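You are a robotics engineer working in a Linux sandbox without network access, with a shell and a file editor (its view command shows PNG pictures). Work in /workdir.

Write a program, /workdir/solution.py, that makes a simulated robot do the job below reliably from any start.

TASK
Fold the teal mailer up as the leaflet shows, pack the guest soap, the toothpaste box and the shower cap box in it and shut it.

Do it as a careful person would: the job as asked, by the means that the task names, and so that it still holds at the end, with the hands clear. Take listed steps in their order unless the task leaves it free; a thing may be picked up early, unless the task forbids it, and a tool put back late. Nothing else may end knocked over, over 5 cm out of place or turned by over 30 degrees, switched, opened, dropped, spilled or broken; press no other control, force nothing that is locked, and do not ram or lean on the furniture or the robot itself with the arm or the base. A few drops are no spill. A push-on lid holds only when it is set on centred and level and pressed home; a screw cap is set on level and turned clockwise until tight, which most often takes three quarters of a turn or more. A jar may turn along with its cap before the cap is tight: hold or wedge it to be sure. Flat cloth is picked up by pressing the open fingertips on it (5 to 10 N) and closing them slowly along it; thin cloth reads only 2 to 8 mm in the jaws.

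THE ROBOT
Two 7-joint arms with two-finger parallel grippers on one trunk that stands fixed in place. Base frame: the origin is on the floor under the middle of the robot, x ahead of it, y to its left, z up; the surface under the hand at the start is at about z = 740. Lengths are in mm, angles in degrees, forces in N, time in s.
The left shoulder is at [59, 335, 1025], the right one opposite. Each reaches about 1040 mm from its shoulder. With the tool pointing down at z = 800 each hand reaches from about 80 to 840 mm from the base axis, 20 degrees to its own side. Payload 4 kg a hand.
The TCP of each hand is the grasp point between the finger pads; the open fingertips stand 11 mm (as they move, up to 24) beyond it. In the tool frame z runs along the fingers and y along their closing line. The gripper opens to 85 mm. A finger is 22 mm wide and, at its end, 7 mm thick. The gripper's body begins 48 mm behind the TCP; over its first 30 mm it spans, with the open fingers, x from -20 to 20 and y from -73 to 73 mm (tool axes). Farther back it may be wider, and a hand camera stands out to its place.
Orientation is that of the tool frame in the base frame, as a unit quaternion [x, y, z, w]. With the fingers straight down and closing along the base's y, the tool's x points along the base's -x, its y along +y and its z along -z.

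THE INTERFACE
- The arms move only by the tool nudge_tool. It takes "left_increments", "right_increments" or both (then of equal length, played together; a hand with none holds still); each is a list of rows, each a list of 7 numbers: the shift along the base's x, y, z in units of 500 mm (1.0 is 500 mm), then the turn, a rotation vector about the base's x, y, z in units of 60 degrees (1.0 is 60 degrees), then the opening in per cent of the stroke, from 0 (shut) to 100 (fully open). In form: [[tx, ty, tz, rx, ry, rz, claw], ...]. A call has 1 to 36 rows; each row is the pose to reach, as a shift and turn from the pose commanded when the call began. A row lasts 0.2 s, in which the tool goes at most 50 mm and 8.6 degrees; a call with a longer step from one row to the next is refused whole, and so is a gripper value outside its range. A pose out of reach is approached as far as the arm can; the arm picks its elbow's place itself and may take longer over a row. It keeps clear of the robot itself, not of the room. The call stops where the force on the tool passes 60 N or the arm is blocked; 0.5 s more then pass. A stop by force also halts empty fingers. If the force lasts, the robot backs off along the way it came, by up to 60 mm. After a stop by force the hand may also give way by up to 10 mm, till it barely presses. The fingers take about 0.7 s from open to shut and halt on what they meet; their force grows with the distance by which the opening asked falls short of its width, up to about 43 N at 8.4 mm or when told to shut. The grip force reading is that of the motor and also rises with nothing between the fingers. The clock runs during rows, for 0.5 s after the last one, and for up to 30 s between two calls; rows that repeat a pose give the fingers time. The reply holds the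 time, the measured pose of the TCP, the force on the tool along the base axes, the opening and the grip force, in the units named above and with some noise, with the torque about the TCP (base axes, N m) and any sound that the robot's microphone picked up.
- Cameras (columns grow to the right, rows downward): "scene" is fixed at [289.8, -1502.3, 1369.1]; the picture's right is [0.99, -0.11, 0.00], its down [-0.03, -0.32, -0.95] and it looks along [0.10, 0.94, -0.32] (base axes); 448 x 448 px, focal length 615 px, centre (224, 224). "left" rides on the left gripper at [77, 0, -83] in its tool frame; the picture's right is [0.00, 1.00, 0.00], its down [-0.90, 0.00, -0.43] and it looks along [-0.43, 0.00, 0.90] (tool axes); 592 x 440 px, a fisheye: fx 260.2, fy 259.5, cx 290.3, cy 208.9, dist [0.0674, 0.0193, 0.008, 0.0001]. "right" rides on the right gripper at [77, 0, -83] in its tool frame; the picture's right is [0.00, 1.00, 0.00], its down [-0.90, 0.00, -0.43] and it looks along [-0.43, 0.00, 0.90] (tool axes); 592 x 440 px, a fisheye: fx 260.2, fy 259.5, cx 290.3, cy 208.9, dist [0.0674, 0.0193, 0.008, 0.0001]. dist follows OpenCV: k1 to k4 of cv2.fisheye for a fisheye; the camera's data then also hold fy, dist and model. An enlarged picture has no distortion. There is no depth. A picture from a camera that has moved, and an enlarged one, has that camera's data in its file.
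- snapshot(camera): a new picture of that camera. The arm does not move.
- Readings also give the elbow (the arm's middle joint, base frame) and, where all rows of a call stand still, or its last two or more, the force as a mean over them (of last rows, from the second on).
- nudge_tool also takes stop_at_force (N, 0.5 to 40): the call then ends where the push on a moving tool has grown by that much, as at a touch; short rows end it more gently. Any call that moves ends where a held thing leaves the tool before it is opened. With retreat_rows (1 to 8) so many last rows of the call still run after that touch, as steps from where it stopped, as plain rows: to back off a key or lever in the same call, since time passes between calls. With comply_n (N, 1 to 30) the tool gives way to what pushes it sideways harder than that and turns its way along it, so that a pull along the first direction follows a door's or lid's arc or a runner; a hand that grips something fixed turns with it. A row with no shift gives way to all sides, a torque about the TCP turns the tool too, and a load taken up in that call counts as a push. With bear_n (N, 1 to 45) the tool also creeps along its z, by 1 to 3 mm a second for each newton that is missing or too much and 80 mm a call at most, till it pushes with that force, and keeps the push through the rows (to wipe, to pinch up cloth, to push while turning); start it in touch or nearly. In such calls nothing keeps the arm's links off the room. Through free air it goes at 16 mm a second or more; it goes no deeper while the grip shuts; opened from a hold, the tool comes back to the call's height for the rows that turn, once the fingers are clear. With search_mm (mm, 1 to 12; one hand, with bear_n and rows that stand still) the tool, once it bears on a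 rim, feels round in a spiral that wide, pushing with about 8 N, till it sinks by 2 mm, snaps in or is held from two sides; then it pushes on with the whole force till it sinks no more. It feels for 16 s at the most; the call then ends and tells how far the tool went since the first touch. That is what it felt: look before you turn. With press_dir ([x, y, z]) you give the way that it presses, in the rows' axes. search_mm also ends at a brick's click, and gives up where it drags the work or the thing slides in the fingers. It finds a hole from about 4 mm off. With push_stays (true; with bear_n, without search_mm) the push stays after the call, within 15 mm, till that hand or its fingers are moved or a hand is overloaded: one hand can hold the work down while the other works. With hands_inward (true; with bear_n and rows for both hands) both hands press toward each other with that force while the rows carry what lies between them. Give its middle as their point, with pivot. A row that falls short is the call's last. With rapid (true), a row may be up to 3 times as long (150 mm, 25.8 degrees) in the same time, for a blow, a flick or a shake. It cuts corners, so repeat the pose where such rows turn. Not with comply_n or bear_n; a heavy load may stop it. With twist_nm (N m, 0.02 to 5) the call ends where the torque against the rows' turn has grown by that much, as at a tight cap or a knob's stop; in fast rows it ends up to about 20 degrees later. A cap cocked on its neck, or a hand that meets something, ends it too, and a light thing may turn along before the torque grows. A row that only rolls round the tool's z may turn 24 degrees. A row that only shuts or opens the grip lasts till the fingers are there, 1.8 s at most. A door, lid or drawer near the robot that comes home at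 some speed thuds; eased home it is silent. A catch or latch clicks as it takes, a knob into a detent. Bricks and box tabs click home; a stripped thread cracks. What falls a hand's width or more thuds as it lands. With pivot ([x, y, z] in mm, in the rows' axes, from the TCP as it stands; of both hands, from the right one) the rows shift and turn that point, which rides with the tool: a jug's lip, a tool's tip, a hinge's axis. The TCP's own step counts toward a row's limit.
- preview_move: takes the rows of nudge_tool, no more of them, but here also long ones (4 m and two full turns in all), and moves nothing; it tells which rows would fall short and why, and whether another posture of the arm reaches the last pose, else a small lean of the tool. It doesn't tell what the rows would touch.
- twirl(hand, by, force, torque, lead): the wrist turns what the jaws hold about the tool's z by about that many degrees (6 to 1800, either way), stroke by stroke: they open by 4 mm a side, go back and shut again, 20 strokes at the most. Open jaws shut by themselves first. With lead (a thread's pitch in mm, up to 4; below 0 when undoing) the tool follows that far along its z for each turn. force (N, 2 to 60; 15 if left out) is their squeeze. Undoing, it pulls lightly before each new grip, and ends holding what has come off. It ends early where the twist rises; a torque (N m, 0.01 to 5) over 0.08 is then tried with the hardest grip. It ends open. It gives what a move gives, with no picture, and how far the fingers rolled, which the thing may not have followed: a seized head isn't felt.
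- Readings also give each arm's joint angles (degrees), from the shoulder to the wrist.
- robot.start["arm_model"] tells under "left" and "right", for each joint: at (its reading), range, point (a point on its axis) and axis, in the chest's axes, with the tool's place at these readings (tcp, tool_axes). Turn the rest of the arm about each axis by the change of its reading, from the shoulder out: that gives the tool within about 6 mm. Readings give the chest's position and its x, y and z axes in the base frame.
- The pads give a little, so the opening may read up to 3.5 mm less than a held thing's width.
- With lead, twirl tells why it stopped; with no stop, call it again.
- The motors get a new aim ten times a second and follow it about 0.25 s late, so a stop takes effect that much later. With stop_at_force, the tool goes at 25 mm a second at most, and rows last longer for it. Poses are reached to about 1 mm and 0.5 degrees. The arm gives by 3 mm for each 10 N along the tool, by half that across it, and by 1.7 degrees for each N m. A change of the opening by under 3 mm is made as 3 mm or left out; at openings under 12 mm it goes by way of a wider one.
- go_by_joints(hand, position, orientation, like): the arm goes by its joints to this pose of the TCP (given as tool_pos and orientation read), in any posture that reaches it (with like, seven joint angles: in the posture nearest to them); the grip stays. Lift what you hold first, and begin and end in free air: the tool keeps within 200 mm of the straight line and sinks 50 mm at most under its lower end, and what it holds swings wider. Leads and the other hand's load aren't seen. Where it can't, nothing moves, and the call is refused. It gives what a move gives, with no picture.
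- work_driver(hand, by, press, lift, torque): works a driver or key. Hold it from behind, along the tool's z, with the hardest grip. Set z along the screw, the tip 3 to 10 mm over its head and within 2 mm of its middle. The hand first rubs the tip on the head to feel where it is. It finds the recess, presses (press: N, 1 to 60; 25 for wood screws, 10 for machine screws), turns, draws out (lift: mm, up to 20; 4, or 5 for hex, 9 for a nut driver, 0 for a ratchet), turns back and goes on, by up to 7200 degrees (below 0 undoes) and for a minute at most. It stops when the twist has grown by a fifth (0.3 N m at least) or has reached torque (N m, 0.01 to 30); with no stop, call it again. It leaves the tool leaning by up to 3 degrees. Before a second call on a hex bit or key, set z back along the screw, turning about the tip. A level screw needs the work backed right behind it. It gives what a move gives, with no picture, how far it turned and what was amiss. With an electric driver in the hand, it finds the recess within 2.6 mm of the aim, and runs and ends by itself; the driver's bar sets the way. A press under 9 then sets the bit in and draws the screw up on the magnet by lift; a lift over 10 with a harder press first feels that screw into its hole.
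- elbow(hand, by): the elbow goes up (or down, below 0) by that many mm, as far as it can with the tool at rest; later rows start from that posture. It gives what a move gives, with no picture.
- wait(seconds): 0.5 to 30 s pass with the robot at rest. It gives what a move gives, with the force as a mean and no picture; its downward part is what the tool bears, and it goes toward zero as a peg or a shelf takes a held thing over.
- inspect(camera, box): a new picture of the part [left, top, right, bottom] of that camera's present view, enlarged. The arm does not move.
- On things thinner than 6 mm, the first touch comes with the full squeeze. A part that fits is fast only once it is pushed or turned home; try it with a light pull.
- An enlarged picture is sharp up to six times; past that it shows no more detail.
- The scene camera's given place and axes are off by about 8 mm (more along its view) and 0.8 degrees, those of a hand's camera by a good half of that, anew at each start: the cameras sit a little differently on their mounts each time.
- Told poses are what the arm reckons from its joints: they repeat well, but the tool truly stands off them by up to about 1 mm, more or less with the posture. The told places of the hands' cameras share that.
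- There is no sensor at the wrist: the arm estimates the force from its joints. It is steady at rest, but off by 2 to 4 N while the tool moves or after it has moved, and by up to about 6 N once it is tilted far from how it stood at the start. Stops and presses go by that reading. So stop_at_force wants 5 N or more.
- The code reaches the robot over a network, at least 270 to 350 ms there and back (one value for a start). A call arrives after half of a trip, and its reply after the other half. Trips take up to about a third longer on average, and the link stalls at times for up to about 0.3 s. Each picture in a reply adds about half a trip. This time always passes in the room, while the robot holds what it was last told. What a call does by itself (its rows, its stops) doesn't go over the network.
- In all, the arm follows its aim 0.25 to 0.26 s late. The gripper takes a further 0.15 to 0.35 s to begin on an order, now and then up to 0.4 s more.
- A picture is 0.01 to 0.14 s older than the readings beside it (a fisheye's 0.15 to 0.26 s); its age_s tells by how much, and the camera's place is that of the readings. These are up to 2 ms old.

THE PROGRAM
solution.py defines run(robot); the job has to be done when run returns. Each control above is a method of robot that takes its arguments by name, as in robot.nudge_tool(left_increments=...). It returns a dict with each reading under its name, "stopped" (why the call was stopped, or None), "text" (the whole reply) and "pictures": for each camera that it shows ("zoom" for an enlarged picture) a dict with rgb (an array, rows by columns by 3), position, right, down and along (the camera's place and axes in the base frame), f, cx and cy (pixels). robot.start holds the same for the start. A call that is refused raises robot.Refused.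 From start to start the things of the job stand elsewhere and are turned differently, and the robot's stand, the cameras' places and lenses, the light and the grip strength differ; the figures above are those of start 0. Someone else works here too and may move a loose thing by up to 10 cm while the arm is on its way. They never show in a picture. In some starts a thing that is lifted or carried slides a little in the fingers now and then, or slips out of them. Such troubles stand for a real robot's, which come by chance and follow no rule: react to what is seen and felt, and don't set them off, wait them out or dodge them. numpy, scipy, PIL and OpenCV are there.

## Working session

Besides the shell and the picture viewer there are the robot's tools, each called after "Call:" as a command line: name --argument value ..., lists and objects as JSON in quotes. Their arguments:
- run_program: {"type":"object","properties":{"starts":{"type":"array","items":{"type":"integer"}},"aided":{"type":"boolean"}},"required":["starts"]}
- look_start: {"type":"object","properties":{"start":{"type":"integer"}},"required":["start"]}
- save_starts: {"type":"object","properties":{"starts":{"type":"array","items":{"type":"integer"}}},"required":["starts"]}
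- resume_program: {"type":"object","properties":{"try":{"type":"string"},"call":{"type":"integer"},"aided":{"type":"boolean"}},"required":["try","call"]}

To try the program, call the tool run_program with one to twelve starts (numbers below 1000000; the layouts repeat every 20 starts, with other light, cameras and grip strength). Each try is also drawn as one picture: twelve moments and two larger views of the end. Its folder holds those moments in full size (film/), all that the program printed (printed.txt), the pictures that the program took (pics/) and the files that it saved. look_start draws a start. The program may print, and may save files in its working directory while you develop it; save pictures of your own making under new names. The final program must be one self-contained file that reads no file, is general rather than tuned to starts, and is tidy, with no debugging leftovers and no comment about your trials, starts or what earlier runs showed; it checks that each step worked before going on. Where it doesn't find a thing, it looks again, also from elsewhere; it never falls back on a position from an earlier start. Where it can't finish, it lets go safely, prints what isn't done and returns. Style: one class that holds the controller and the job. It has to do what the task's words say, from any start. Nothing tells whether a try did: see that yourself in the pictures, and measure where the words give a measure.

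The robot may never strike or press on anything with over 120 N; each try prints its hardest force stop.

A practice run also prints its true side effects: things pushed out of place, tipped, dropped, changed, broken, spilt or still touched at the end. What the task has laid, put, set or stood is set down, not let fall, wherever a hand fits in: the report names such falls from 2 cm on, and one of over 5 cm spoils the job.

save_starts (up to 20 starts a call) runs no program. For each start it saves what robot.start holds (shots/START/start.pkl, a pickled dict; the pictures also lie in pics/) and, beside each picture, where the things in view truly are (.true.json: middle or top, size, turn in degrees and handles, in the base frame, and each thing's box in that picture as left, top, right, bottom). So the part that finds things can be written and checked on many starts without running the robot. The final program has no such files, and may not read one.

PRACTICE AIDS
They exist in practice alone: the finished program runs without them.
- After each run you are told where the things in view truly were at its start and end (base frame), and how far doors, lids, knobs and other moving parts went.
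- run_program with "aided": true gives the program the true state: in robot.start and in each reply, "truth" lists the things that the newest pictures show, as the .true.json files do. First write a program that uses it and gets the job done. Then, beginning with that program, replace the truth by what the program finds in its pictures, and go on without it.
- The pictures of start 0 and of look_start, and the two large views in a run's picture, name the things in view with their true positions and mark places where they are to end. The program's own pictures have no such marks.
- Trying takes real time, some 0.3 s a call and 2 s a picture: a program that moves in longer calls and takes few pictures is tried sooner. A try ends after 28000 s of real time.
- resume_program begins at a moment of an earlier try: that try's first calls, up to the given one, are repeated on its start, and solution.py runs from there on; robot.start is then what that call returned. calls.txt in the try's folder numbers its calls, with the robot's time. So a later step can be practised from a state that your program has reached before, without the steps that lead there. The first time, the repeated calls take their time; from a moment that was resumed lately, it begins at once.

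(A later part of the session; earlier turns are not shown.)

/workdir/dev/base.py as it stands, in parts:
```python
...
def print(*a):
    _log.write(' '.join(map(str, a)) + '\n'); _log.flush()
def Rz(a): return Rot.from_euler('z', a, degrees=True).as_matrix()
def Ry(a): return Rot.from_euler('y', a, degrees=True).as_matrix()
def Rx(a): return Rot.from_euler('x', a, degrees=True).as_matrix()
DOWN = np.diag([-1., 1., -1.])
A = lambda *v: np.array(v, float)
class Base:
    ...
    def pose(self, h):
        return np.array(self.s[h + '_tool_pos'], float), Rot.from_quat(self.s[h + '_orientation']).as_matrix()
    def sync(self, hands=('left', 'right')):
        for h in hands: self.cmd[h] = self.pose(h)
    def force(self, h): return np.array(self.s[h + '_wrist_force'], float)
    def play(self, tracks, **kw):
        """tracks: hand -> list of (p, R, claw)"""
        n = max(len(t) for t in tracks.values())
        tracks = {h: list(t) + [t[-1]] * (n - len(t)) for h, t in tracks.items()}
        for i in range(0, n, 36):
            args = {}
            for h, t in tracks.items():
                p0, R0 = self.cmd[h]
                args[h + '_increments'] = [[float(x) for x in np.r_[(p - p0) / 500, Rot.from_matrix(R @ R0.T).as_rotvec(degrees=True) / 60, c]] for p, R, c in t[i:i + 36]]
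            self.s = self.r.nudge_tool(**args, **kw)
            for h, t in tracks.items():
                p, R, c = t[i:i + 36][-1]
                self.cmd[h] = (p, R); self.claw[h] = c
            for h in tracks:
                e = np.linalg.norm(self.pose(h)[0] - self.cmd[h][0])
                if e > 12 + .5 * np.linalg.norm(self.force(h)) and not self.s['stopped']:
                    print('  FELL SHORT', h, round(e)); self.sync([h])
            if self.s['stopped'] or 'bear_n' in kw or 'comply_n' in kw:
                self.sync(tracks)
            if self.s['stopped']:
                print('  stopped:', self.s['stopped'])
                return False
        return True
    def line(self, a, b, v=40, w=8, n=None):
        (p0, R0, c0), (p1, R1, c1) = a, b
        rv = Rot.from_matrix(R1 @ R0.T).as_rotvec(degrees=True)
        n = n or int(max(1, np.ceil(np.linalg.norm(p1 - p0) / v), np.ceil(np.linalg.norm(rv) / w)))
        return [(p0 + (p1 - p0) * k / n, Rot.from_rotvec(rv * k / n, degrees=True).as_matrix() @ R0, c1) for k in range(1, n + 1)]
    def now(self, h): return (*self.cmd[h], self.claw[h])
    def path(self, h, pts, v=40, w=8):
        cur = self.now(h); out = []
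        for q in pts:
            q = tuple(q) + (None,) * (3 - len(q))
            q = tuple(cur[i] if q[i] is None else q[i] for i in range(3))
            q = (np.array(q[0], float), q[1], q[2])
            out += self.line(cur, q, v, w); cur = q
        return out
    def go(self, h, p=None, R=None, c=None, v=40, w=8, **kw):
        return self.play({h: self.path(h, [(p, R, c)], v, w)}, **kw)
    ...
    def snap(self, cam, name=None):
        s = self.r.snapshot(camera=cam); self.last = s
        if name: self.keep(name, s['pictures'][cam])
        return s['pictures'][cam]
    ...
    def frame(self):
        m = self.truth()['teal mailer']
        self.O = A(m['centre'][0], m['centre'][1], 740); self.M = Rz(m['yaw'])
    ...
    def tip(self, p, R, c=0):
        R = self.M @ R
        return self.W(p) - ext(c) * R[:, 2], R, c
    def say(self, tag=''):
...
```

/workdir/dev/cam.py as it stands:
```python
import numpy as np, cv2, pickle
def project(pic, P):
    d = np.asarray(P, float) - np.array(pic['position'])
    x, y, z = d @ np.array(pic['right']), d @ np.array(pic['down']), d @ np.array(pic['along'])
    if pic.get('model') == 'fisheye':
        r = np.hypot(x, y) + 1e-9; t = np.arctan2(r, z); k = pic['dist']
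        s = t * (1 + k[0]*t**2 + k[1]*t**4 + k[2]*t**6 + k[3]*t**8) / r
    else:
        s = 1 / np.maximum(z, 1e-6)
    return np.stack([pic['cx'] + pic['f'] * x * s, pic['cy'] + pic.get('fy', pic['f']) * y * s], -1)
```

```bash
cd $(/workdir/dev/last); cat log.txt
```

```text
 t=5 L(20.2,-19.4,6.4) F(-5,-6,24) w0 R(24.2,-131.1,63.9) F(0,-1,-0) w21 M(565,-81,741) y-85 t0 |
dn t=8 L(20.4,-19.2,6.4) F(-5,-6,25) w0 R(24.7,-110.0,2.2) F(-1,-2,5) w21 M(565,-81,741) y-85 t0 |
arc t=10 L(20.9,-15.8,6.6) F(-2,-2,23) w0 R(24.9,-78.3,42.2) F(0,0,0) w21 M(569,-81,741) y-85 t0 |
rel t=12 L(20.9,-15.8,6.6) F(-2,-2,23) w0 R(24.1,-99.4,76.0) F(-1,0,-1) w21 M(569,-81,741) y-85 t0 |
dn t=15 L(20.5,-19.8,6.6) F(-2,-2,23) w0 R(24.4,-109.7,2.3) F(0,-2,5) w21 M(569,-81,741) y-85 t0 |
arc t=18 L(20.1,-16.0,6.4) F(-0,3,21) w0 R(24.9,-76.2,39.8) F(-1,-0,1) w21 M(575,-80,741) y-85 t0 |
rel t=19 L(20.1,-16.0,6.4) F(-1,3,21) w0 R(24.4,-99.3,76.3) F(-1,1,-0) w21 M(575,-80,741) y-85 t0 |
dn t=22 L(20.6,-22.1,6.4) F(-0,3,21) w0 R(24.6,-109.6,3.8) F(-0,-1,3) w21 M(575,-80,741) y-85 t0 |
arc t=24 L(20.8,-21.4,6.2) F(-0,3,21) w0 R(23.9,-77.9,43.2) F(-1,1,-0) w21 M(576,-80,741) y-84 t0 |
rel t=26 L(20.8,-21.4,6.2) F(0,4,21) w0 R(24.1,-99.9,77.0) F(-1,-1,-0) w21 M(576,-80,741) y-84 t0 |
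dn t=30 L(20.3,-22.9,6.2) F(0,3,21) w0 R(24.8,-109.8,2.5) F(0,-0,5) w21 M(576,-80,741) y-84 t0 |
arc t=31 L(19.8,-21.5,6.4) F(0,5,20) w0 R(24.6,-69.8,45.8) F(-0,1,1) w21 M(579,-80,741) y-84 t0 |
rel t=33 L(19.8,-21.5,6.4) F(0,5,20) w0 R(24.4,-99.3,75.7) F(-0,1,-0) w21 M(579,-80,741) y-84 t0 |
 t=39 L(19.7,-21.6,6.4) F(-0,5,20) w0 R(24.5,-99.0,75.4) F(-0,1,-1) w21 M(579,-80,741) y-84 t0 |
```

```bash
cd /workdir; python3 - <<'EOF'
import sys; sys.path.insert(0,'/workdir/dev')
from cam import *
S=4
y,x=np.meshgrid(np.arange(800,-800,-S),np.arange(1100,0,-S))
P=np.stack([x,y,np.full(x.shape,740)],-1).astype(float)
ims=[]
for i in range(20):
    s=pickle.load(open(f'shots/{i}/start.pkl','rb'))
    o=[]
    for c in ('left','right'):
        pic=s['pictures'][c]; q=project(pic,P).astype(np.float32)
        o.append(cv2.remap(pic['rgb'],q[...,0],q[...,1],cv2.INTER_LINEAR))
    mid=(s['left_tool_pos'][1]+s['right_tool_pos'][1])/2
    a=np.where((y>mid)[...,None],o[0],o[1]); b=np.where((y>mid)[...,None],o[1],o[0])
    im=np.where((a.max(-1)<35)[...,None],b,a).copy()
    for X in (200,400,600,800,1000): cv2.line(im,(0,(1100-X)//S),(400,(1100-X)//S),(255,255,255),1)
    cv2.line(im,(200,0),(200,400),(255,255,255),1); cv2.putText(im,str(i),(3,20),0,.7,(255,255,0),2)
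    ims.append(im)
cv2.imwrite('pics/a.png',np.vstack([np.hstack(ims[k:k+5]) for k in range(0,20,5)])[...,::-1])
EOF
```

```text
(no output)
```

View /workdir/pics/a.png

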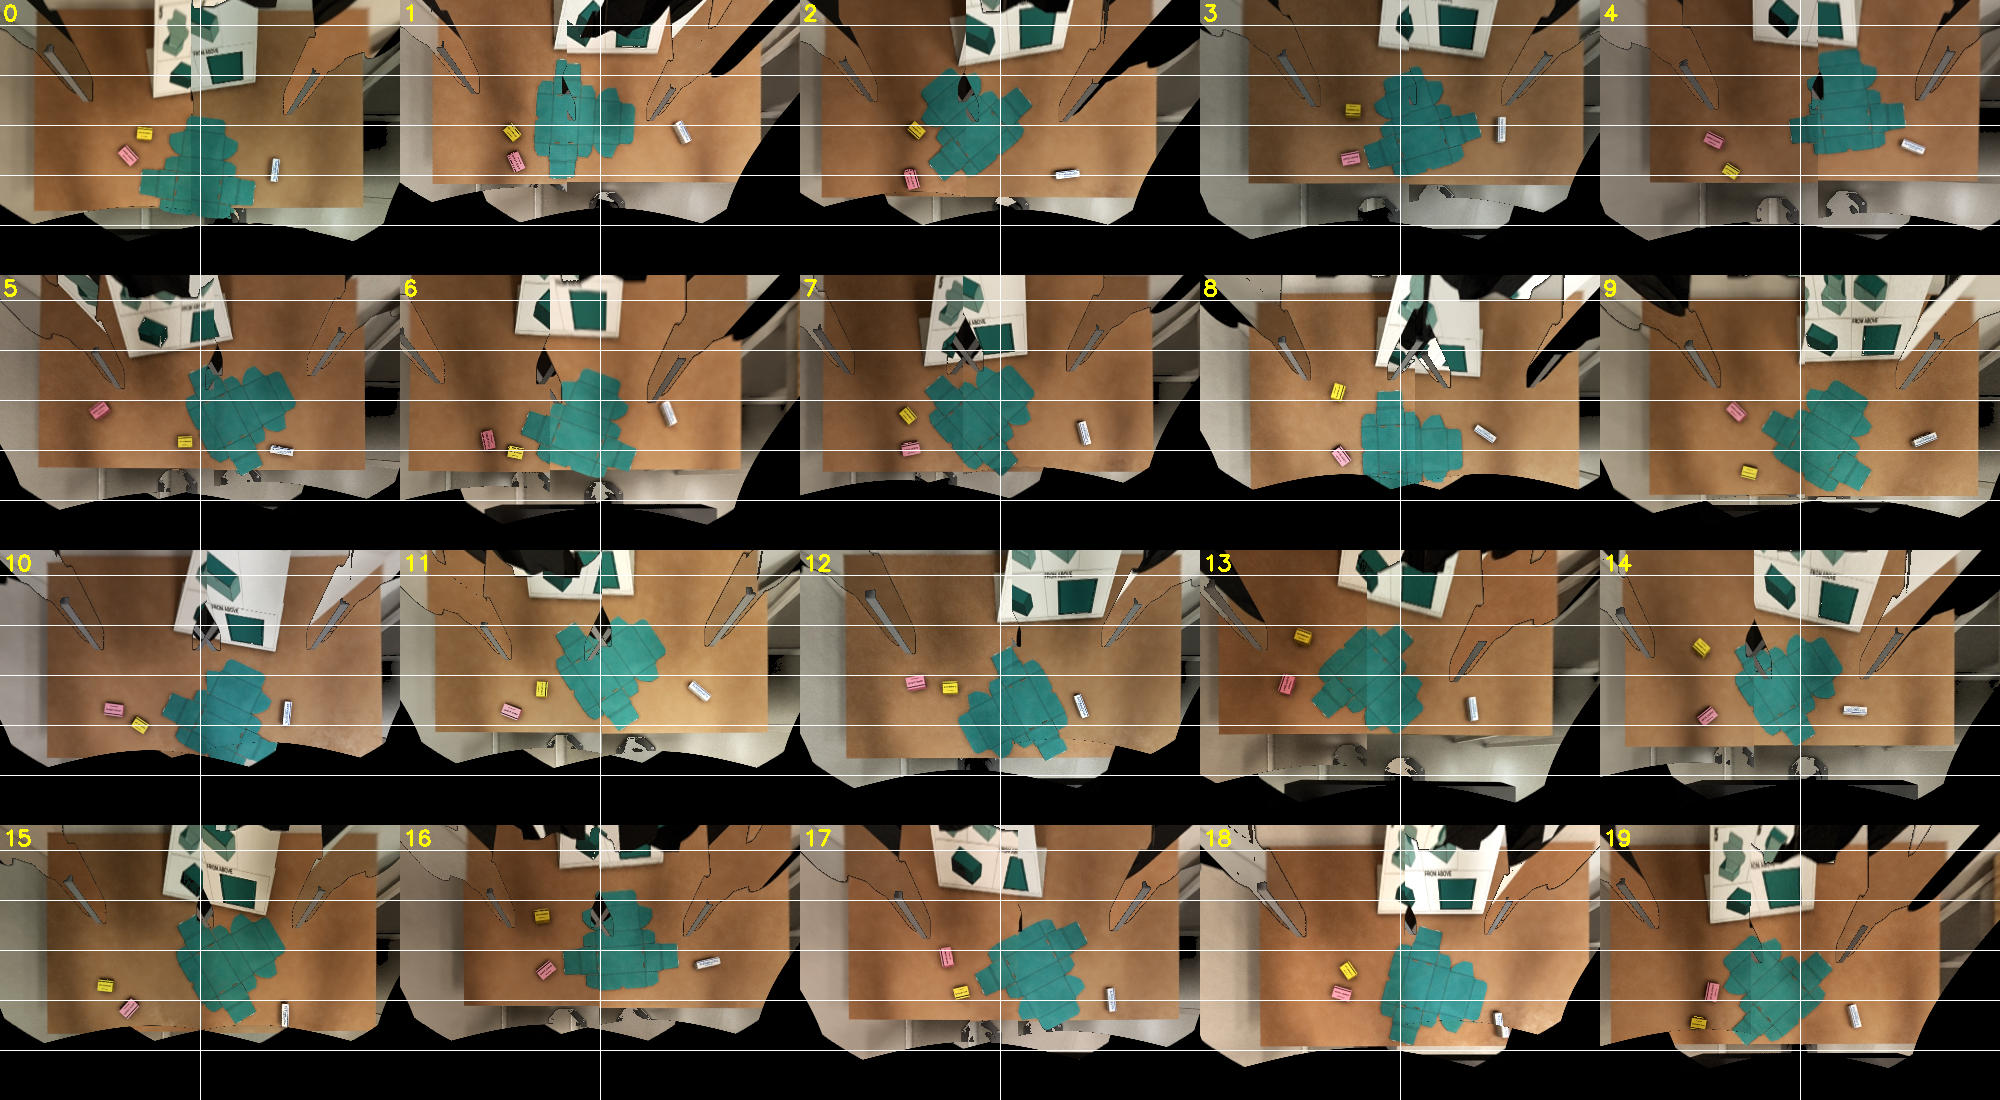

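```bash
cd /workdir; python3 - <<'EOF'
s=open('dev/base.py').read()
i=s.index("    def play"); j=s.index("    def line")
s=s[:i]+'''    def play(self, tracks, **kw):
        n = max(len(t) for t in tracks.values())
        tracks = {h: list(t) + [t[-1]] * (n - len(t)) for h, t in tracks.items()}
        i = 0
        while i < n:
            args = {}
            for h, t in tracks.items():
                p0, R0 = self.cmd[h]
                args[h + '_increments'] = [[float(x) for x in np.r_[(p - p0) / 500, Rot.from_matrix(R @ R0.T).as_rotvec(degrees=True) / 60, c]] for p, R, c in t[i:i + 36]]
            self.s = self.r.nudge_tool(**args, **kw)
            for h, t in tracks.items():
                p, R, c = t[i:i + 36][-1]
                self.cmd[h] = (p, R); self.claw[h] = c
            why = self.s['stopped']
            for h in tracks:
                if h + ' hand out of reach' in self.s['text']:
                    print('  SHORT', [l[:200] for l in self.s['text'].split('\\n') if 'out of reach' in l]); self.sync([h])
            if why or 'bear_n' in kw or 'comply_n' in kw:
                self.sync(tracks)
            if why:
                print('  stopped:', why[:90])
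                if 'left the tool' not in why: return False
                k = i + int(why.split('row ')[1].split()[0].strip(':')) - 1 if 'row ' in why else min(n, i + 36) - 1
                m = max(len(self.line(self.now(h), t[k], 25, 6)) for h, t in tracks.items())
                return self.play({h: self.line(self.now(h), t[k], n=m) + t[k + 1:] for h, t in tracks.items()}, **kw)
            i += 36
        return True
'''+s[j:]
s+='''
def sind(a): return np.sin(np.radians(a))
def cosd(a): return np.cos(np.radians(a))
'''
open('dev/base.py','w').write(s)
EOF
cat > dev/e2.py <<'EOF'
def run(robot):
    b = Base(robot); b.frame(); b.say()
    D = Rz(90) @ DOWN
    b.play({'left': b.path('left', [([450,300,1000],None,0)]), 'right': b.path('right', [b.tip((0,0,60), D, 100), b.tip((0,0,12), D, 100)])})
    b.go('right', *b.tip((0,0,-5), D, 100), v=5)
    b.O = A(430,0,740); b.M = Rz(-90)
    b.go('right', *b.tip((0,0,-5), D, 100), v=15); b.say('dragged')
    b.go('right', *b.tip((0,0,60), D, 100)); b.frame()
    R = Rx(42) @ D
    RL = Ry(-40) @ D
    b.go('right', *b.tip((40,-135,40), R, 0)); b.say()
    b.play({'right': b.path('right', [b.tip((40,-135,-22), R)]), 'left': b.path('left', [b.tip((-40,5,60), RL), b.tip((-40,5,14), RL)])}); b.say('above')
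    b.go('left', *b.tip((-40,5,-5), RL), v=4); b.say('hold')
    d = A(0,sind(42),-cosd(42)); n = A(0,cosd(42),sind(42))
    def at(a):
        r = A(0,-cosd(a),sind(a)); m = A(0,sind(a),cosd(a)); H = A(40,-54.5,1.4)
        if a <= 48: return H + 61*r - 1.4*m + 20*d - 11*n
        return H + 48*r - 1.4*m - 10*n + 1*d
    prev = 0
    for top in (20,40,60,90,110,130):
        for a in range(0,top+1,10):
            b.go('right', *b.tip(at(a), R), v=10)
            if a>prev: b.say('a%d'%a)
        b.play({'right': b.path('right',[b.tip(at(a), R) for a in range(top,-11,-10)])}); b.say('rel')
        prev = top
    b.s=robot.wait(seconds=5); b.say()
    b.s=robot.wait(seconds=20); b.say()
EOF
cat dev/base.py dev/e2.py > solution.py
```

```text
(no output)
```

Call:
run_program --starts '[16]' --aided true

```text
start 16: the program ran to its end; ended at 121 s after 67 calls; force stops 0; side effects: guest box is still touched; picture: runs/012_start16/film.png
truly, at the start (base frame, mm): teal mailer middle [564.0, -80.0, 741.0], turned -85.0 degrees; guest soap middle [512.0, 222.0, 749.0], turned 129.0 degrees; teal mailer inside top [568.0, -79.0, 743.0], turned -85.0 degrees; toothpaste box middle [547.0, -421.0, 749.0], turned 103.0 degrees; shower cap box middle [728.0, 238.0, 748.0], turned 96.0 degrees; teal mailer right front ear middle [489.0, -205.0, 741.0], turned to -0.0 degrees (shut 90.0, open 0.0); teal mailer right outer wall middle [574.0, -209.0, 741.0], turned to -0.0 degrees (shut 90.0, open 0.0); teal mailer right wall top middle [577.0, -244.0, 741.0], turned to 0.0 degrees (shut 90.0, open 0.0); teal mailer front wall middle [478.0, -86.0, 741.0], turned to 0.0 degrees (shut 90.0, open 0.0); teal mailer right inner wall middle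 [580.0, -278.0, 741.0], turned to 0.0 degrees (shut 90.0, open 0.0); teal mailer right back ear middle [658.0, -191.0, 741.0], turned to 0.0 degrees (shut 90.0, open 0.0); teal mailer left inner wall middle [548.0, 119.0, 741.0], turned to 0.0 degrees (shut 90.0, open 0.0); teal mailer back wall middle [650.0, -73.0, 741.0], turned to -0.0 degrees (shut 90.0, open 0.0); teal mailer left wall top middle [551.0, 85.0, 741.0], turned to 0.0 degrees (shut 90.0, open 0.0); teal mailer left outer wall middle [554.0, 50.0, 741.0], turned to -0.0 degrees (shut 90.0, open 0.0); teal mailer left front ear middle [470.0, 32.0, 741.0], turned to -0.0 degrees (shut 90.0, open 0.0)
truly, at the end (base frame, mm): teal mailer middle [451.0, -17.0, 741.0], turned -93.0 degrees; guest soap middle [498.0, 253.0, 749.0], turned 106.0 degrees; teal mailer inside top [455.0, -18.0, 743.0], turned -93.0 degrees; toothpaste box middle [547.0, -421.0, 749.0], turned 103.0 degrees; shower cap box middle [728.0, 238.0, 748.0], turned 96.0 degrees; teal mailer left outer wall middle [458.0, 112.0, 742.0], turned to 0.0 degrees (shut 90.0, open 0.0); teal mailer front wall middle [382.0, -14.0, 769.0], turned to 63.1 degrees (shut 90.0, open 0.0); teal mailer left front ear middle [389.0, 105.0, 768.0], turned to 0.1 degrees (shut 90.0, open 0.0); teal mailer back wall middle [537.0, -22.0, 741.0], turned to 0.0 degrees (shut 90.0, open 0.0); teal mailer left back ear middle [542.0, 97.0, 742.0], turned to 0.1 degrees (shut 90.0, open 0.0); teal mailer left wall top middle [460.0, 147.0, 742.0], turned to 0.2 degrees (shut 90.0, open 0.0); teal mailer right front ear middle [377.0, -133.0, 768.0], turned to 0.1 degrees (shut 90.0, open 0.0); teal mailer left inner wall middle [461.0, 181.0, 742.0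], turned to 0.2 degrees (shut 90.0, open 0.0); teal mailer right outer wall middle [444.0, -147.0, 741.0], turned to -0.0 degrees (shut 90.0, open 0.0); teal mailer left lid wing middle [627.0, 84.0, 742.0], turned to 0.0 degrees (shut 90.0, open 0.0); teal mailer lid middle [621.0, -26.0, 741.0], turned to -0.0 degrees (shut 90.0, open 0.0)
truly, parts that move: teal mailer right front ear turns from 90 (shut) to 0 (open) degrees: -0 at the start, -0 to 0.1 on the way, 0.1 at the end; teal mailer right outer wall turns from 90 (shut) to 0 (open) degrees: -0 at the start, -0 to -0 on the way, -0 at the end; teal mailer right wall top turns from 90 (shut) to 0 (open) degrees: 0 at the start, 0 to 0 on the way, 0 at the end; teal mailer front wall turns from 90 (shut) to 0 (open) degrees: 0 at the start, 0 to 122.8 on the way, 63.1 at the end; teal mailer right inner wall turns from 90 (shut) to 0 (open) degrees: 0 at the start, 0 to 0 on the way, 0 at the end; teal mailer right back ear turns from 90 (shut) to 0 (open) degrees: 0 at the start, 0 to 0.1 on the way, 0.1 at the end; teal mailer left inner wall turns from 90 (shut) to 0 (open) degrees: 0 at the start, 0 to 0.2 on the way, 0.2 at the end; teal mailer back wall turns from 90 (shut) to 0 (open) degrees: -0 at the start, -0 to -0 on the way, 0 at the end
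```

```bash
cd $(/workdir/dev/last); sed 's/ L(.*w0 R/ R/' log.txt
```

```text
 t=0 L(-286.0,-35.3,268.3) F(0,0,0) w85 R(107.3,-65.5,226.6) F(0,0,0) w85 M(564,-80,741) y-85 t0 |
dragged t=7 R(0.3,3.9,1.6) F(1,4,13) w87 M(447,-16,741) y-95 t0 |
  stopped: stopped in row 2 (right hand): the held thing left the tool; the commanded pose is now the
 t=12 R(40.4,-135.5,39.7) F(-1,1,-1) w0 M(446,-15,742) y-95 t0 |
above t=15 R(40.2,-135.4,-22.3) F(-1,1,1) w0 M(446,-15,742) y-95 t0 |
hold t=17 R(40.2,-135.5,-22.2) F(-1,1,0) w0 M(446,-15,741) y-95 t0 |
a10 t=20 R(40.9,-110.1,-11.9) F(-2,1,-4) w0 M(446,-16,741) y-95 t0 | fw=11
a20 t=21 R(40.6,-108.2,-1.8) F(-0,-1,-5) w0 M(447,-16,741) y-95 t0 | fw=19
rel t=23 R(39.9,-109.4,-32.8) F(-1,1,-0) w0 M(447,-16,741) y-95 t0 | fw=6
a30 t=28 R(41.3,-103.9,7.2) F(0,-1,-4) w0 M(448,-16,741) y-95 t0 | fw=28
a40 t=29 R(41.1,-98.1,16.9) F(1,-1,-3) w0 M(448,-16,741) y-95 t0 | fw=38
rel t=31 R(40.5,-109.6,-33.0) F(-0,1,0) w0 M(448,-16,741) y-95 t0 | fw=16
a50 t=39 R(40.7,-94.3,30.0) F(-1,-0,-4) w0 M(448,-17,741) y-94 t0 | fw=48
a60 t=40 R(41.2,-87.7,34.5) F(0,-3,-3) w0 M(450,-17,741) y-94 t0 | fw=55
rel t=42 R(40.2,-109.4,-32.9) F(-0,2,0) w0 M(450,-17,741) y-94 t0 | fw=26
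a70 t=52 R(40.8,-80.3,38.6) F(-1,-3,-3) w0 M(451,-17,741) y-93 t0 | fw=63
a80 t=53 R(40.5,-72.8,41.5) F(-0,-3,-1) w0 M(451,-17,741) y-93 t0 | fw=72
a90 t=54 R(40.6,-64.2,42.8) F(-1,-4,-1) w0 M(451,-17,741) y-93 t0 | fw=82
rel t=57 R(40.4,-109.8,-33.1) F(-2,1,-2) w0 M(451,-17,741) y-93 t0 | fw=40
a100 t=70 R(39.8,-55.6,42.5) F(-2,-4,0) w0 M(451,-17,741) y-93 t0 | fw=92
a110 t=71 R(39.8,-47.2,41.2) F(-1,-3,1) w0 M(451,-17,741) y-93 t0 | fw=102
rel t=74 R(40.1,-109.6,-32.8) F(-0,2,0) w0 M(451,-17,741) y-93 t0 | fw=51
a120 t=90 R(39.9,-39.8,37.6) F(-3,-2,2) w0 M(451,-17,741) y-93 t0 | fw=112
a130 t=90 R(40.0,-32.2,33.6) F(-2,-1,3) w0 M(451,-17,741) y-93 t0 | fw=123
rel t=94 R(40.3,-109.1,-32.5) F(1,0,-0) w0 M(451,-17,741) y-93 t0 | fw=63
 t=100 R(40.4,-109.1,-32.3) F(1,0,-0) w0 M(451,-17,741) y-93 t0 | fw=63
 t=121 R(40.4,-109.1,-32.3) F(1,0,-1) w0 M(451,-17,741) y-93 t0 | fw=63
```

```bash
cd /workdir; cat > dev/e2.py <<'EOF'
def run(robot):
    b = Base(robot); b.frame(); b.say()
    D = Rz(90) @ DOWN
    RL = Ry(-45) @ Rx(-10) @ D
    b.play({'left': b.path('left', [b.tip((-40,5,20), RL), b.tip((-60,38,20), RL)])})
    b.go('left', *b.tip((-60,38,-3), RL), v=4); b.say('hold'); b.frame()
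    def at(a):
        ph = np.interp(a,[90,150],[42,10]); R = Ry(np.interp(a,[60,130],[0,20])) @ Rx(ph) @ D
        d = A(0,sind(ph),-cosd(ph)); n = A(0,cosd(ph),sind(ph))
        r = A(0,-cosd(a),sind(a)); m = A(0,sind(a),cosd(a)); H = A(40,-54.5,1.4)
        return b.tip(H + 48*r - 1.4*m - 10*n + 1*d, R)
    b.play({'right': b.path('right',[b.tip((40,-125,0), Rx(42)@D), at(50)])})
    prev = 120
    for top,w in ((130,20),(150,0),(170,0),(180,0)):
        b.play({'right': b.path('right',[at(a) for a in range(50,prev+1,10)])})
        for a in range(prev+10,top+1,10):
            b.go('right', *at(a), v=5); b.say('a%d'%a)
            if np.linalg.norm(b.force('right'))>14: break
        if w: b.s=robot.wait(seconds=w); b.say('held')
        b.play({'right': b.path('right',[at(k) for k in range(a,49,-10)])}); b.say('rel')
        prev = top
        if a<top: break
    b.s=robot.wait(seconds=5); b.say()
EOF
cat dev/base.py dev/e2.py > solution.py
```

```text
(no output)
```

Call:
resume_program --try "012_start16" --call 65 --aided true

```text
start 16: the program ran to its end; ended at 149 s after 15 calls; force stops 0; side effects: guest box is still touched; picture: runs/013_start16/film.png
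truly, at the start (base frame, mm): teal mailer middle [564.0, -80.0, 741.0], turned -85.0 degrees; guest soap middle [512.0, 222.0, 749.0], turned 129.0 degrees; teal mailer inside top [568.0, -79.0, 743.0], turned -85.0 degrees; toothpaste box middle [547.0, -421.0, 749.0], turned 103.0 degrees; shower cap box middle [728.0, 238.0, 748.0], turned 96.0 degrees; teal mailer right front ear middle [489.0, -205.0, 741.0], turned to -0.0 degrees (shut 90.0, open 0.0); teal mailer right outer wall middle [574.0, -209.0, 741.0], turned to -0.0 degrees (shut 90.0, open 0.0); teal mailer right wall top middle [577.0, -244.0, 741.0], turned to 0.0 degrees (shut 90.0, open 0.0); teal mailer front wall middle [478.0, -86.0, 741.0], turned to 0.0 degrees (shut 90.0, open 0.0); teal mailer right inner wall middle [580.0, -278.0, 741.0], turned to 0.0 degrees (shut 90.0, open 0.0); teal mailer right back ear middle [658.0, -191.0, 741.0], turned to 0.0 degrees (shut 90.0, open 0.0); teal mailer left inner wall middle [548.0, 119.0, 741.0], turned to 0.0 degrees (shut 90.0, open 0.0); teal mailer back wall middle [650.0, -73.0, 741.0], turned to -0.0 degrees (shut 90.0, open 0.0); teal mailer left wall top middle [551.0, 85.0, 741.0], turned to 0.0 degrees (shut 90.0, open 0.0); teal mailer left outer wall middle [554.0, 50.0, 741.0], turned to -0.0 degrees (shut 90.0, open 0.0); teal mailer left front ear middle [470.0, 32.0, 741.0], turned to -0.0 degrees (shut 90.0, open 0.0)
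truly, at the end (base frame, mm): teal mailer middle [455.0, -20.0, 741.0], turned -90.0 degrees; guest soap middle [498.0, 253.0, 749.0], turned 106.0 degrees; teal mailer inside top [459.0, -20.0, 743.0], turned -90.0 degrees; toothpaste box middle [547.0, -421.0, 749.0], turned 103.0 degrees; shower cap box middle [728.0, 238.0, 748.0], turned 96.0 degrees; teal mailer left back ear middle [541.0, 98.0, 742.0], turned to 0.1 degrees (shut 90.0, open 0.0); teal mailer front wall middle [397.0, -20.0, 773.0], turned to 83.3 degrees (shut 90.0, open 0.0); teal mailer left outer wall middle [456.0, 110.0, 742.0], turned to 0.0 degrees (shut 90.0, open 0.0); teal mailer back wall middle [541.0, -21.0, 742.0], turned to 0.0 degrees (shut 90.0, open 0.0); teal mailer left wall top middle [456.0, 144.0, 742.0], turned to 0.2 degrees (shut 90.0, open 0.0); teal mailer right front ear middle [392.0, -139.0, 771.0], turned to -10.4 degrees (shut 90.0, open 0.0); teal mailer left front ear middle [394.0, 99.0, 771.0], turned to -10.4 degrees (shut 90.0, open 0.0); teal mailer left inner wall middle [457.0, 179.0, 742.0], turned to 0.2 degrees (shut 90.0, open 0.0); teal mailer left lid wing middle [627.0, 88.0, 742.0], turned to 0.0 degrees (shut 90.0, open 0.0); teal mailer lid middle [625.0, -22.0, 742.0], turned to -0.0 degrees (shut 90.0, open 0.0); teal mailer right outer wall middle [454.0, -150.0, 742.0], turned to 0.0 degrees (shut 90.0, open 0.0)
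truly, parts that move: teal mailer right front ear turns from 90 (shut) to 0 (open) degrees: -0 at the start, -23.3 to 0.1 on the way, -10.4 at the end; teal mailer right outer wall turns from 90 (shut) to 0 (open) degrees: -0 at the start, -0 to 0.2 on the way, 0 at the end; teal mailer right wall top turns from 90 (shut) to 0 (open) degrees: 0 at the start, 0 to 0 on the way, 0 at the end; teal mailer front wall turns from 90 (shut) to 0 (open) degrees: 0 at the start, 0 to 145.9 on the way, 83.3 at the end; teal mailer right inner wall turns from 90 (shut) to 0 (open) degrees: 0 at the start, 0 to 0 on the way, 0 at the end; teal mailer right back ear turns from 90 (shut) to 0 (open) degrees: 0 at the start, 0 to 0.1 on the way, 0.1 at the end; teal mailer left inner wall turns from 90 (shut) to 0 (open) degrees: 0 at the start, 0 to 0.2 on the way, 0.2 at the end; teal mailer back wall turns from 90 (shut) to 0 (open) degrees: -0 at the start, -0 to -0 on the way, 0 at the end
```

```bash
cd $(/workdir/dev/last); sed 's/ L(.*w0 R/ R/' log.txt
```

```text
 t=94 R(34.6,-115.8,-32.3) F(1,0,-0) w0 M(451,-17,741) y-93 t0 | fw=63
hold t=98 R(34.6,-116.1,-31.9) F(1,0,-1) w0 M(449,-17,741) y-93 t0 | fw=63
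a130 t=103 R(39.7,-34.6,36.1) F(-2,-1,0) w0 M(452,-19,741) y-91 t0 | fw=126
held t=124 R(40.2,-34.1,36.0) F(-2,-1,1) w0 M(453,-19,741) y-91 t0 | fw=126
rel t=127 R(40.5,-92.5,29.8) F(-0,1,-0) w0 M(453,-19,741) y-91 t0 | fw=75
a140 t=131 R(39.7,-29.4,31.3) F(-1,-2,2) w0 M(454,-20,741) y-91 t0 | fw=134
a150 t=132 R(40.2,-26.1,28.5) F(-0,-6,10) w0 M(454,-20,741) y-91 t0 | fw=140 lfe=-10 rfe=-10
rel t=135 R(40.1,-93.2,29.7) F(-1,2,-0) w0 M(454,-20,741) y-91 t0 | fw=79 lfe=-1 rfe=-1
a160 t=140 R(40.1,-23.1,24.3) F(2,-8,16) w0 M(455,-20,741) y-90 t0 | fw=146 lfe=-23 rfe=-23
rel t=143 R(40.1,-93.0,29.7) F(-1,2,-1) w0 M(455,-20,741) y-90 t0 | fw=83 lfe=-10 rfe=-10
 t=148 R(40.1,-92.7,29.8) F(-1,2,-2) w0 M(455,-20,741) y-90 t0 | fw=83 lfe=-10 rfe=-10
```

```bash
cd /workdir; python3 - <<'EOF'
s=open('dev/e2.py').read()
s=s[:s.index("    prev = 120")]+'''    for w in (0,4,8,15,30,60):
        b.play({'right': b.path('right',[at(a) for a in range(58,139,20)])}); b.say('in')
        k=w
        while k>0: b.s=robot.wait(seconds=min(k,30)); k-=30
        b.play({'right': b.path('right',[at(k) for k in range(138,49,-20)])}); b.say('rel %d'%w)
    b.s=robot.wait(seconds=20); b.say()
'''
open('dev/e2.py','w').write(s)
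EOF
cat dev/base.py dev/e2.py > solution.py
```

```text
(no output)
```

Call:
resume_program --try "012_start16" --call 65 --aided true

```text
start 16: the program ran to its end; ended at 271 s after 22 calls; force stops 0; side effects: guest box is still touched; picture: runs/014_start16/film.png
truly, at the start (base frame, mm): teal mailer middle [564.0, -80.0, 741.0], turned -85.0 degrees; guest soap middle [512.0, 222.0, 749.0], turned 129.0 degrees; teal mailer inside top [568.0, -79.0, 743.0], turned -85.0 degrees; toothpaste box middle [547.0, -421.0, 749.0], turned 103.0 degrees; shower cap box middle [728.0, 238.0, 748.0], turned 96.0 degrees; teal mailer right front ear middle [489.0, -205.0, 741.0], turned to -0.0 degrees (shut 90.0, open 0.0); teal mailer right outer wall middle [574.0, -209.0, 741.0], turned to -0.0 degrees (shut 90.0, open 0.0); teal mailer right wall top middle [577.0, -244.0, 741.0], turned to 0.0 degrees (shut 90.0, open 0.0); teal mailer front wall middle [478.0, -86.0, 741.0], turned to 0.0 degrees (shut 90.0, open 0.0); teal mailer right inner wall middle [580.0, -278.0, 741.0], turned to 0.0 degrees (shut 90.0, open 0.0); teal mailer right back ear middle [658.0, -191.0, 741.0], turned to 0.0 degrees (shut 90.0, open 0.0); teal mailer left inner wall middle [548.0, 119.0, 741.0], turned to 0.0 degrees (shut 90.0, open 0.0); teal mailer back wall middle [650.0, -73.0, 741.0], turned to -0.0 degrees (shut 90.0, open 0.0); teal mailer left wall top middle [551.0, 85.0, 741.0], turned to 0.0 degrees (shut 90.0, open 0.0); teal mailer left outer wall middle [554.0, 50.0, 741.0], turned to -0.0 degrees (shut 90.0, open 0.0); teal mailer left front ear middle [470.0, 32.0, 741.0], turned to -0.0 degrees (shut 90.0, open 0.0)
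truly, at the end (base frame, mm): teal mailer middle [457.0, -22.0, 741.0], turned -90.0 degrees; guest soap middle [498.0, 253.0, 749.0], turned 106.0 degrees; teal mailer inside top [461.0, -22.0, 743.0], turned -90.0 degrees; toothpaste box middle [547.0, -421.0, 749.0], turned 103.0 degrees; shower cap box middle [728.0, 238.0, 748.0], turned 96.0 degrees; teal mailer left back ear middle [541.0, 98.0, 742.0], turned to 0.1 degrees (shut 90.0, open 0.0); teal mailer front wall middle [396.0, -22.0, 772.0], turned to 77.6 degrees (shut 90.0, open 0.0); teal mailer left outer wall middle [456.0, 108.0, 741.0], turned to 0.0 degrees (shut 90.0, open 0.0); teal mailer back wall middle [544.0, -21.0, 742.0], turned to 0.0 degrees (shut 90.0, open 0.0); teal mailer left wall top middle [456.0, 143.0, 742.0], turned to 0.2 degrees (shut 90.0, open 0.0); teal mailer right front ear middle [397.0, -141.0, 771.0], turned to -0.4 degrees (shut 90.0, open 0.0); teal mailer left front ear middle [395.0, 97.0, 771.0], turned to -0.4 degrees (shut 90.0, open 0.0); teal mailer left inner wall middle [456.0, 177.0, 742.0], turned to 0.2 degrees (shut 90.0, open 0.0); teal mailer left lid wing middle [627.0, 89.0, 742.0], turned to 0.0 degrees (shut 90.0, open 0.0); teal mailer lid middle [628.0, -21.0, 742.0], turned to -0.0 degrees (shut 90.0, open 0.0); teal mailer right outer wall middle [458.0, -152.0, 742.0], turned to 0.1 degrees (shut 90.0, open 0.0)
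truly, parts that move: teal mailer right front ear turns from 90 (shut) to 0 (open) degrees: -0 at the start, -0.4 to 0.1 on the way, -0.4 at the end; teal mailer right outer wall turns from 90 (shut) to 0 (open) degrees: -0 at the start, -0 to 0.2 on the way, 0.1 at the end; teal mailer right wall top turns from 90 (shut) to 0 (open) degrees: 0 at the start, 0 to 0 on the way, 0 at the end; teal mailer front wall turns from 90 (shut) to 0 (open) degrees: 0 at the start, 0 to 134.1 on the way, 77.6 at the end; teal mailer right inner wall turns from 90 (shut) to 0 (open) degrees: 0 at the start, 0 to 0 on the way, 0 at the end; teal mailer right back ear turns from 90 (shut) to 0 (open) degrees: 0 at the start, 0 to 0 on the way, 0 at the end; teal mailer left inner wall turns from 90 (shut) to 0 (open) degrees: 0 at the start, 0 to 0.2 on the way, 0.2 at the end; teal mailer back wall turns from 90 (shut) to 0 (open) degrees: -0 at the start, -0 to -0 on the way, 0 at the end
```

```bash
cd $(/workdir/dev/last); sed 's/ L(.*w0 R/ R/' log.txt
```

```text
 t=94 R(34.6,-115.8,-32.3) F(1,0,-0) w0 M(451,-17,741) y-93 t0 | fw=63
hold t=98 R(34.6,-116.1,-31.9) F(1,0,-1) w0 M(449,-17,741) y-93 t0 | fw=63
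in t=102 R(39.9,-30.8,32.3) F(-1,-4,1) w0 M(452,-19,741) y-92 t0 | fw=134
rel 0 t=104 R(40.4,-87.9,34.2) F(-0,2,-1) w0 M(452,-19,741) y-91 t0 | fw=70
in t=107 R(39.6,-30.4,32.1) F(-1,-4,0) w0 M(454,-20,741) y-91 t0 | fw=133
rel 4 t=114 R(39.9,-87.9,33.7) F(1,2,-1) w0 M(454,-20,741) y-91 t0 | fw=77
in t=116 R(39.7,-30.3,31.4) F(-1,-2,0) w0 M(454,-20,741) y-90 t0 | fw=132
rel 8 t=127 R(40.3,-87.2,34.7) F(-1,1,0) w0 M(455,-20,741) y-90 t0 | fw=78
in t=130 R(39.8,-29.9,31.5) F(-0,-2,2) w0 M(455,-21,741) y-90 t0 | fw=132
rel 15 t=148 R(40.4,-87.5,33.8) F(-2,1,-1) w0 M(456,-21,741) y-90 t0 | fw=78
in t=150 R(39.8,-30.3,31.7) F(-2,-3,-0) w0 M(456,-21,741) y-90 t0 | fw=130
rel 30 t=184 R(40.5,-86.6,34.0) F(-1,1,-2) w0 M(456,-21,741) y-90 t0 | fw=78
in t=186 R(39.6,-30.1,31.3) F(-2,-1,1) w0 M(457,-21,741) y-90 t0 | fw=130
rel 60 t=250 R(40.3,-86.8,34.1) F(-2,1,-1) w0 M(457,-22,741) y-90 t0 | fw=78
 t=271 R(40.2,-87.0,34.3) F(-2,1,-1) w0 M(457,-22,741) y-90 t0 | fw=78
```

```bash
cd /workdir
cat > dev/e2.py <<'EOF'
def run(robot):
    b = Base(robot); b.frame(); b.say()
    D = Rz(90) @ DOWN
    RR = Rz(-90) @ D
    RL = Ry(-25) @ Rx(-10) @ D
    C=60
    def fing(p, R, d, c=C):
        y = R[:,1] * np.sign(R[:,1] @ d)
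        return b.tip(A(*p) + y*c*.427, R, c)
    def hold(u,v,RL):
        b.play({'left': b.path('left', [(b.cmd['left'][0]+[0,0,25],), b.tip((u,v,30), RL), b.tip((u,v,12), RL)])})
        b.go('left', *b.tip((u,v,-5), RL), v=4); b.say('hold'); b.frame()
    def lift(E, d, L, R, pre, top, step):
        E=A(*E); d=A(*d); Z=A(0,0,1)
        b.go('right', *fing(E-8*d+25*Z, R, d))
        b.go('right', *fing(E-4*d+5*Z, R, d))
        b.go('right', *fing(E-4*d-5*Z, R, d), v=1, stop_at_force=5); b.say('touch')
        z0 = b.pose('right')[0][2]-fing(E,R,d)[0][2]; print(z0)
        b.go('right', *fing(E+pre*d+z0*Z, R, d), v=3); b.say('pre')
        r=L-pre
        b.play({'right':[fing(E+L*d-r*cosd(a)*d+(z0+r*sind(a))*Z, R, d) for a in np.arange(step,top+.1,step)]}); b.say('arc')
        b.play({'right':[fing(E+L*d-(r+k)*cosd(a)*d+(z0+(r+k)*sind(a))*Z, R, d) for a,k in zip(np.linspace(top,top/3,6),(0,1,2,4,8,20))]}); b.say('rel')
    b.go('right', *fing((25,-140,60), Rx(5)@RR, A(0,1,0)))
    hold(20,70,RL)
    lift((25,-117,0),(0,1,0),171.5,Rx(5)@RR,5,30,3)
    b.go('right', *fing((250,0,100), Ry(5)@D, A(-1,0,0)))
    hold(40,0,RL)
    lift((229.5,0,0),(-1,0,0),131,Ry(5)@D,5,36,4)
    b.go('right', *fing((250,0,120), Ry(5)@D, A(-1,0,0)))
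    b.go('right', *fing((25,-180,100), Rx(5)@RR, A(0,1,0)))
    hold(20,-10,Ry(-30) @ Rx(-22) @ D)
    lift((25,-117,0),(0,1,0),62.5,Rx(5)@RR,9,30,6)
EOF
cat dev/base.py dev/e2.py > solution.py
```

```text
(no output)
```

Call:
run_program --starts '[16]' --aided true

```text
start 16: the program ran to its end; ended at 57 s after 28 calls; force stops 0; side effects: guest box is still touched; picture: runs/015_start16/film.png
truly, at the start (base frame, mm): teal mailer middle [564.0, -80.0, 741.0], turned -85.0 degrees; guest soap middle [512.0, 222.0, 749.0], turned 129.0 degrees; teal mailer inside top [568.0, -79.0, 743.0], turned -85.0 degrees; toothpaste box middle [547.0, -421.0, 749.0], turned 103.0 degrees; shower cap box middle [728.0, 238.0, 748.0], turned 96.0 degrees; teal mailer right front ear middle [489.0, -205.0, 741.0], turned to -0.0 degrees (shut 90.0, open 0.0); teal mailer right outer wall middle [574.0, -209.0, 741.0], turned to -0.0 degrees (shut 90.0, open 0.0); teal mailer right wall top middle [577.0, -244.0, 741.0], turned to 0.0 degrees (shut 90.0, open 0.0); teal mailer front wall middle [478.0, -86.0, 741.0], turned to 0.0 degrees (shut 90.0, open 0.0); teal mailer right inner wall middle [580.0, -278.0, 741.0], turned to 0.0 degrees (shut 90.0, open 0.0); teal mailer right back ear middle [658.0, -191.0, 741.0], turned to 0.0 degrees (shut 90.0, open 0.0); teal mailer left inner wall middle [548.0, 119.0, 741.0], turned to 0.0 degrees (shut 90.0, open 0.0); teal mailer back wall middle [650.0, -73.0, 741.0], turned to -0.0 degrees (shut 90.0, open 0.0); teal mailer left wall top middle [551.0, 85.0, 741.0], turned to 0.0 degrees (shut 90.0, open 0.0); teal mailer left outer wall middle [554.0, 50.0, 741.0], turned to -0.0 degrees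 (shut 90.0, open 0.0); teal mailer left front ear middle [470.0, 32.0, 741.0], turned to -0.0 degrees (shut 90.0, open 0.0)
truly, at the end (base frame, mm): teal mailer middle [576.0, -75.0, 741.0], turned -85.0 degrees; guest soap middle [512.0, 222.0, 749.0], turned 129.0 degrees; teal mailer inside top [580.0, -74.0, 743.0], turned -85.0 degrees; toothpaste box middle [547.0, -421.0, 749.0], turned 103.0 degrees; shower cap box middle [728.0, 238.0, 748.0], turned 96.0 degrees; teal mailer front wall middle [491.0, -82.0, 742.0], turned to 0.1 degrees (shut 90.0, open 0.0); teal mailer back wall middle [662.0, -67.0, 741.0], turned to -0.0 degrees (shut 90.0, open 0.0); teal mailer right front ear middle [503.0, -201.0, 742.0], turned to -0.0 degrees (shut 90.0, open 0.0); teal mailer right outer wall middle [588.0, -204.0, 742.0], turned to 0.0 degrees (shut 90.0, open 0.0); teal mailer right back ear middle [671.0, -185.0, 742.0], turned to 0.0 degrees (shut 90.0, open 0.0); teal mailer left outer wall middle [565.0, 55.0, 742.0], turned to 0.0 degrees (shut 90.0, open 0.0); teal mailer left front ear middle [481.0, 36.0, 742.0], turned to -0.0 degrees (shut 90.0, open 0.0); teal mailer right wall top middle [591.0, -239.0, 742.0], turned to 0.0 degrees (shut 90.0, open 0.0); teal mailer left back ear middle [650.0, 52.0, 742.0], turned to 0.0 degrees (shut 90.0, open 0.0); teal mailer lid middle [746.0, -59.0, 742.0], turned to 0.0 degrees (shut 90.0, open 0.0); teal mailer left wall top middle [562.0, 90.0, 742.0], turned to -0.0 degrees (shut 90.0, open 0.0)
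truly, parts that move: teal mailer right front ear turns from 90 (shut) to 0 (open) degrees: -0 at the start, -0 to -0 on the way, -0 at the end; teal mailer right outer wall turns from 90 (shut) to 0 (open) degrees: -0 at the start, -0 to -0 on the way, 0 at the end; teal mailer right wall top turns from 90 (shut) to 0 (open) degrees: 0 at the start, 0 to 0 on the way, 0 at the end; teal mailer front wall turns from 90 (shut) to 0 (open) degrees: 0 at the start, 0 to 0.5 on the way, 0.1 at the end; teal mailer right inner wall turns from 90 (shut) to 0 (open) degrees: 0 at the start, 0 to 0 on the way, 0 at the end; teal mailer right back ear turns from 90 (shut) to 0 (open) degrees: 0 at the start, 0 to 0 on the way, 0 at the end; teal mailer left inner wall turns from 90 (shut) to 0 (open) degrees: 0 at the start, 0 to 0 on the way, 0 at the end; teal mailer back wall turns from 90 (shut) to 0 (open) degrees: -0 at the start, -0 to -0 on the way, -0 at the end
```

```bash
cd $(/workdir/dev/last); sed 's/ L(.*w0 R/ R/' log.txt
```

```text
 t=0 L(-286.0,-35.3,268.3) F(0,0,0) w85 R(107.3,-65.5,226.6) F(0,0,0) w85 M(564,-80,741) y-85 t0 |
hold t=8 R(24.8,-114.5,62.5) F(-0,-1,0) w51 M(565,-80,742) y-85 t0 |
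  stopped: stopped in row 9 (right hand): the force on the tool changed by as much as was asked; the 
touch t=13 R(25.0,-95.4,2.8) F(-1,1,0) w51 M(565,-80,742) y-85 t0 |
0.5074916406659895
pre t=14 R(25.2,-88.1,2.7) F(-1,-2,2) w52 M(568,-80,742) y-85 t0 |
arc t=17 R(25.5,-64.2,86.3) F(-1,-0,1) w51 M(568,-80,742) y-85 t0 |
rel t=19 R(25.0,-103.2,35.1) F(-1,1,-0) w51 M(568,-80,742) y-85 t0 |
hold t=26 R(224.6,-0.3,102.0) F(1,-0,1) w51 M(567,-80,741) y-85 t0 |
  stopped: stopped in row 8 (right hand): the force on the tool changed by as much as was asked; the 
touch t=31 R(207.9,-0.2,2.9) F(-1,0,2) w51 M(567,-80,741) y-85 t0 |
0.6074916406660122
pre t=33 R(198.7,0.7,3.3) F(-0,-0,2) w51 M(568,-75,741) y-85 t0 |
arc t=35 R(174.7,0.3,77.2) F(-1,-0,-1) w51 M(568,-76,741) y-85 t0 |
rel t=37 R(215.7,-0.0,32.8) F(-0,-1,1) w51 M(568,-76,741) y-85 t0 |
hold t=46 R(25.1,-154.0,102.1) F(0,-0,-0) w51 M(568,-76,741) y-85 t0 |
  stopped: stopped in row 8 (right hand): the force on the tool changed by as much as was asked; the 
touch t=51 R(24.7,-95.0,3.1) F(0,0,1) w51 M(568,-76,741) y-85 t0 |
0.807491640665944
pre t=53 R(25.2,-82.5,3.2) F(-1,-2,0) w52 M(576,-74,741) y-85 t0 |
arc t=54 R(25.3,-75.5,30.3) F(0,-1,-0) w51 M(576,-75,741) y-85 t0 |
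rel t=56 R(25.8,-102.1,15.0) F(-1,-1,-1) w51 M(576,-75,741) y-85 t0 |
```

```bash
cd $(/workdir/dev/last); grep -o '^[a-z]* t=.*w0' log.txt | head -9; cd /workdir; python3 - <<'EOF'
s=open('dev/e2.py').read()
s=s.replace("""b.say('touch')
""","""b.say('touch')
        b.sync(); b.go('left', b.cmd['left'][0]-[0,0,11], v=6); b.say('rehold')
""")
open('dev/e2.py','w').write(s)
EOF
cat dev/base.py dev/e2.py > solution.py
```

```text
hold t=8 L(21.1,72.0,4.8) F(-3,-5,12) w0
touch t=13 L(21.3,70.9,5.7) F(0,-2,1) w0
pre t=14 L(20.9,72.1,5.8) F(1,-0,2) w0
arc t=17 L(20.9,71.5,5.5) F(1,-1,3) w0
rel t=19 L(20.9,71.4,5.4) F(1,-0,2) w0
hold t=26 L(41.7,2.3,5.4) F(2,-2,3) w0
touch t=31 L(41.6,0.4,5.7) F(2,-2,2) w0
pre t=33 L(41.1,0.5,5.8) F(1,-2,2) w0
arc t=35 L(41.5,0.4,5.8) F(1,-2,1) w0
```

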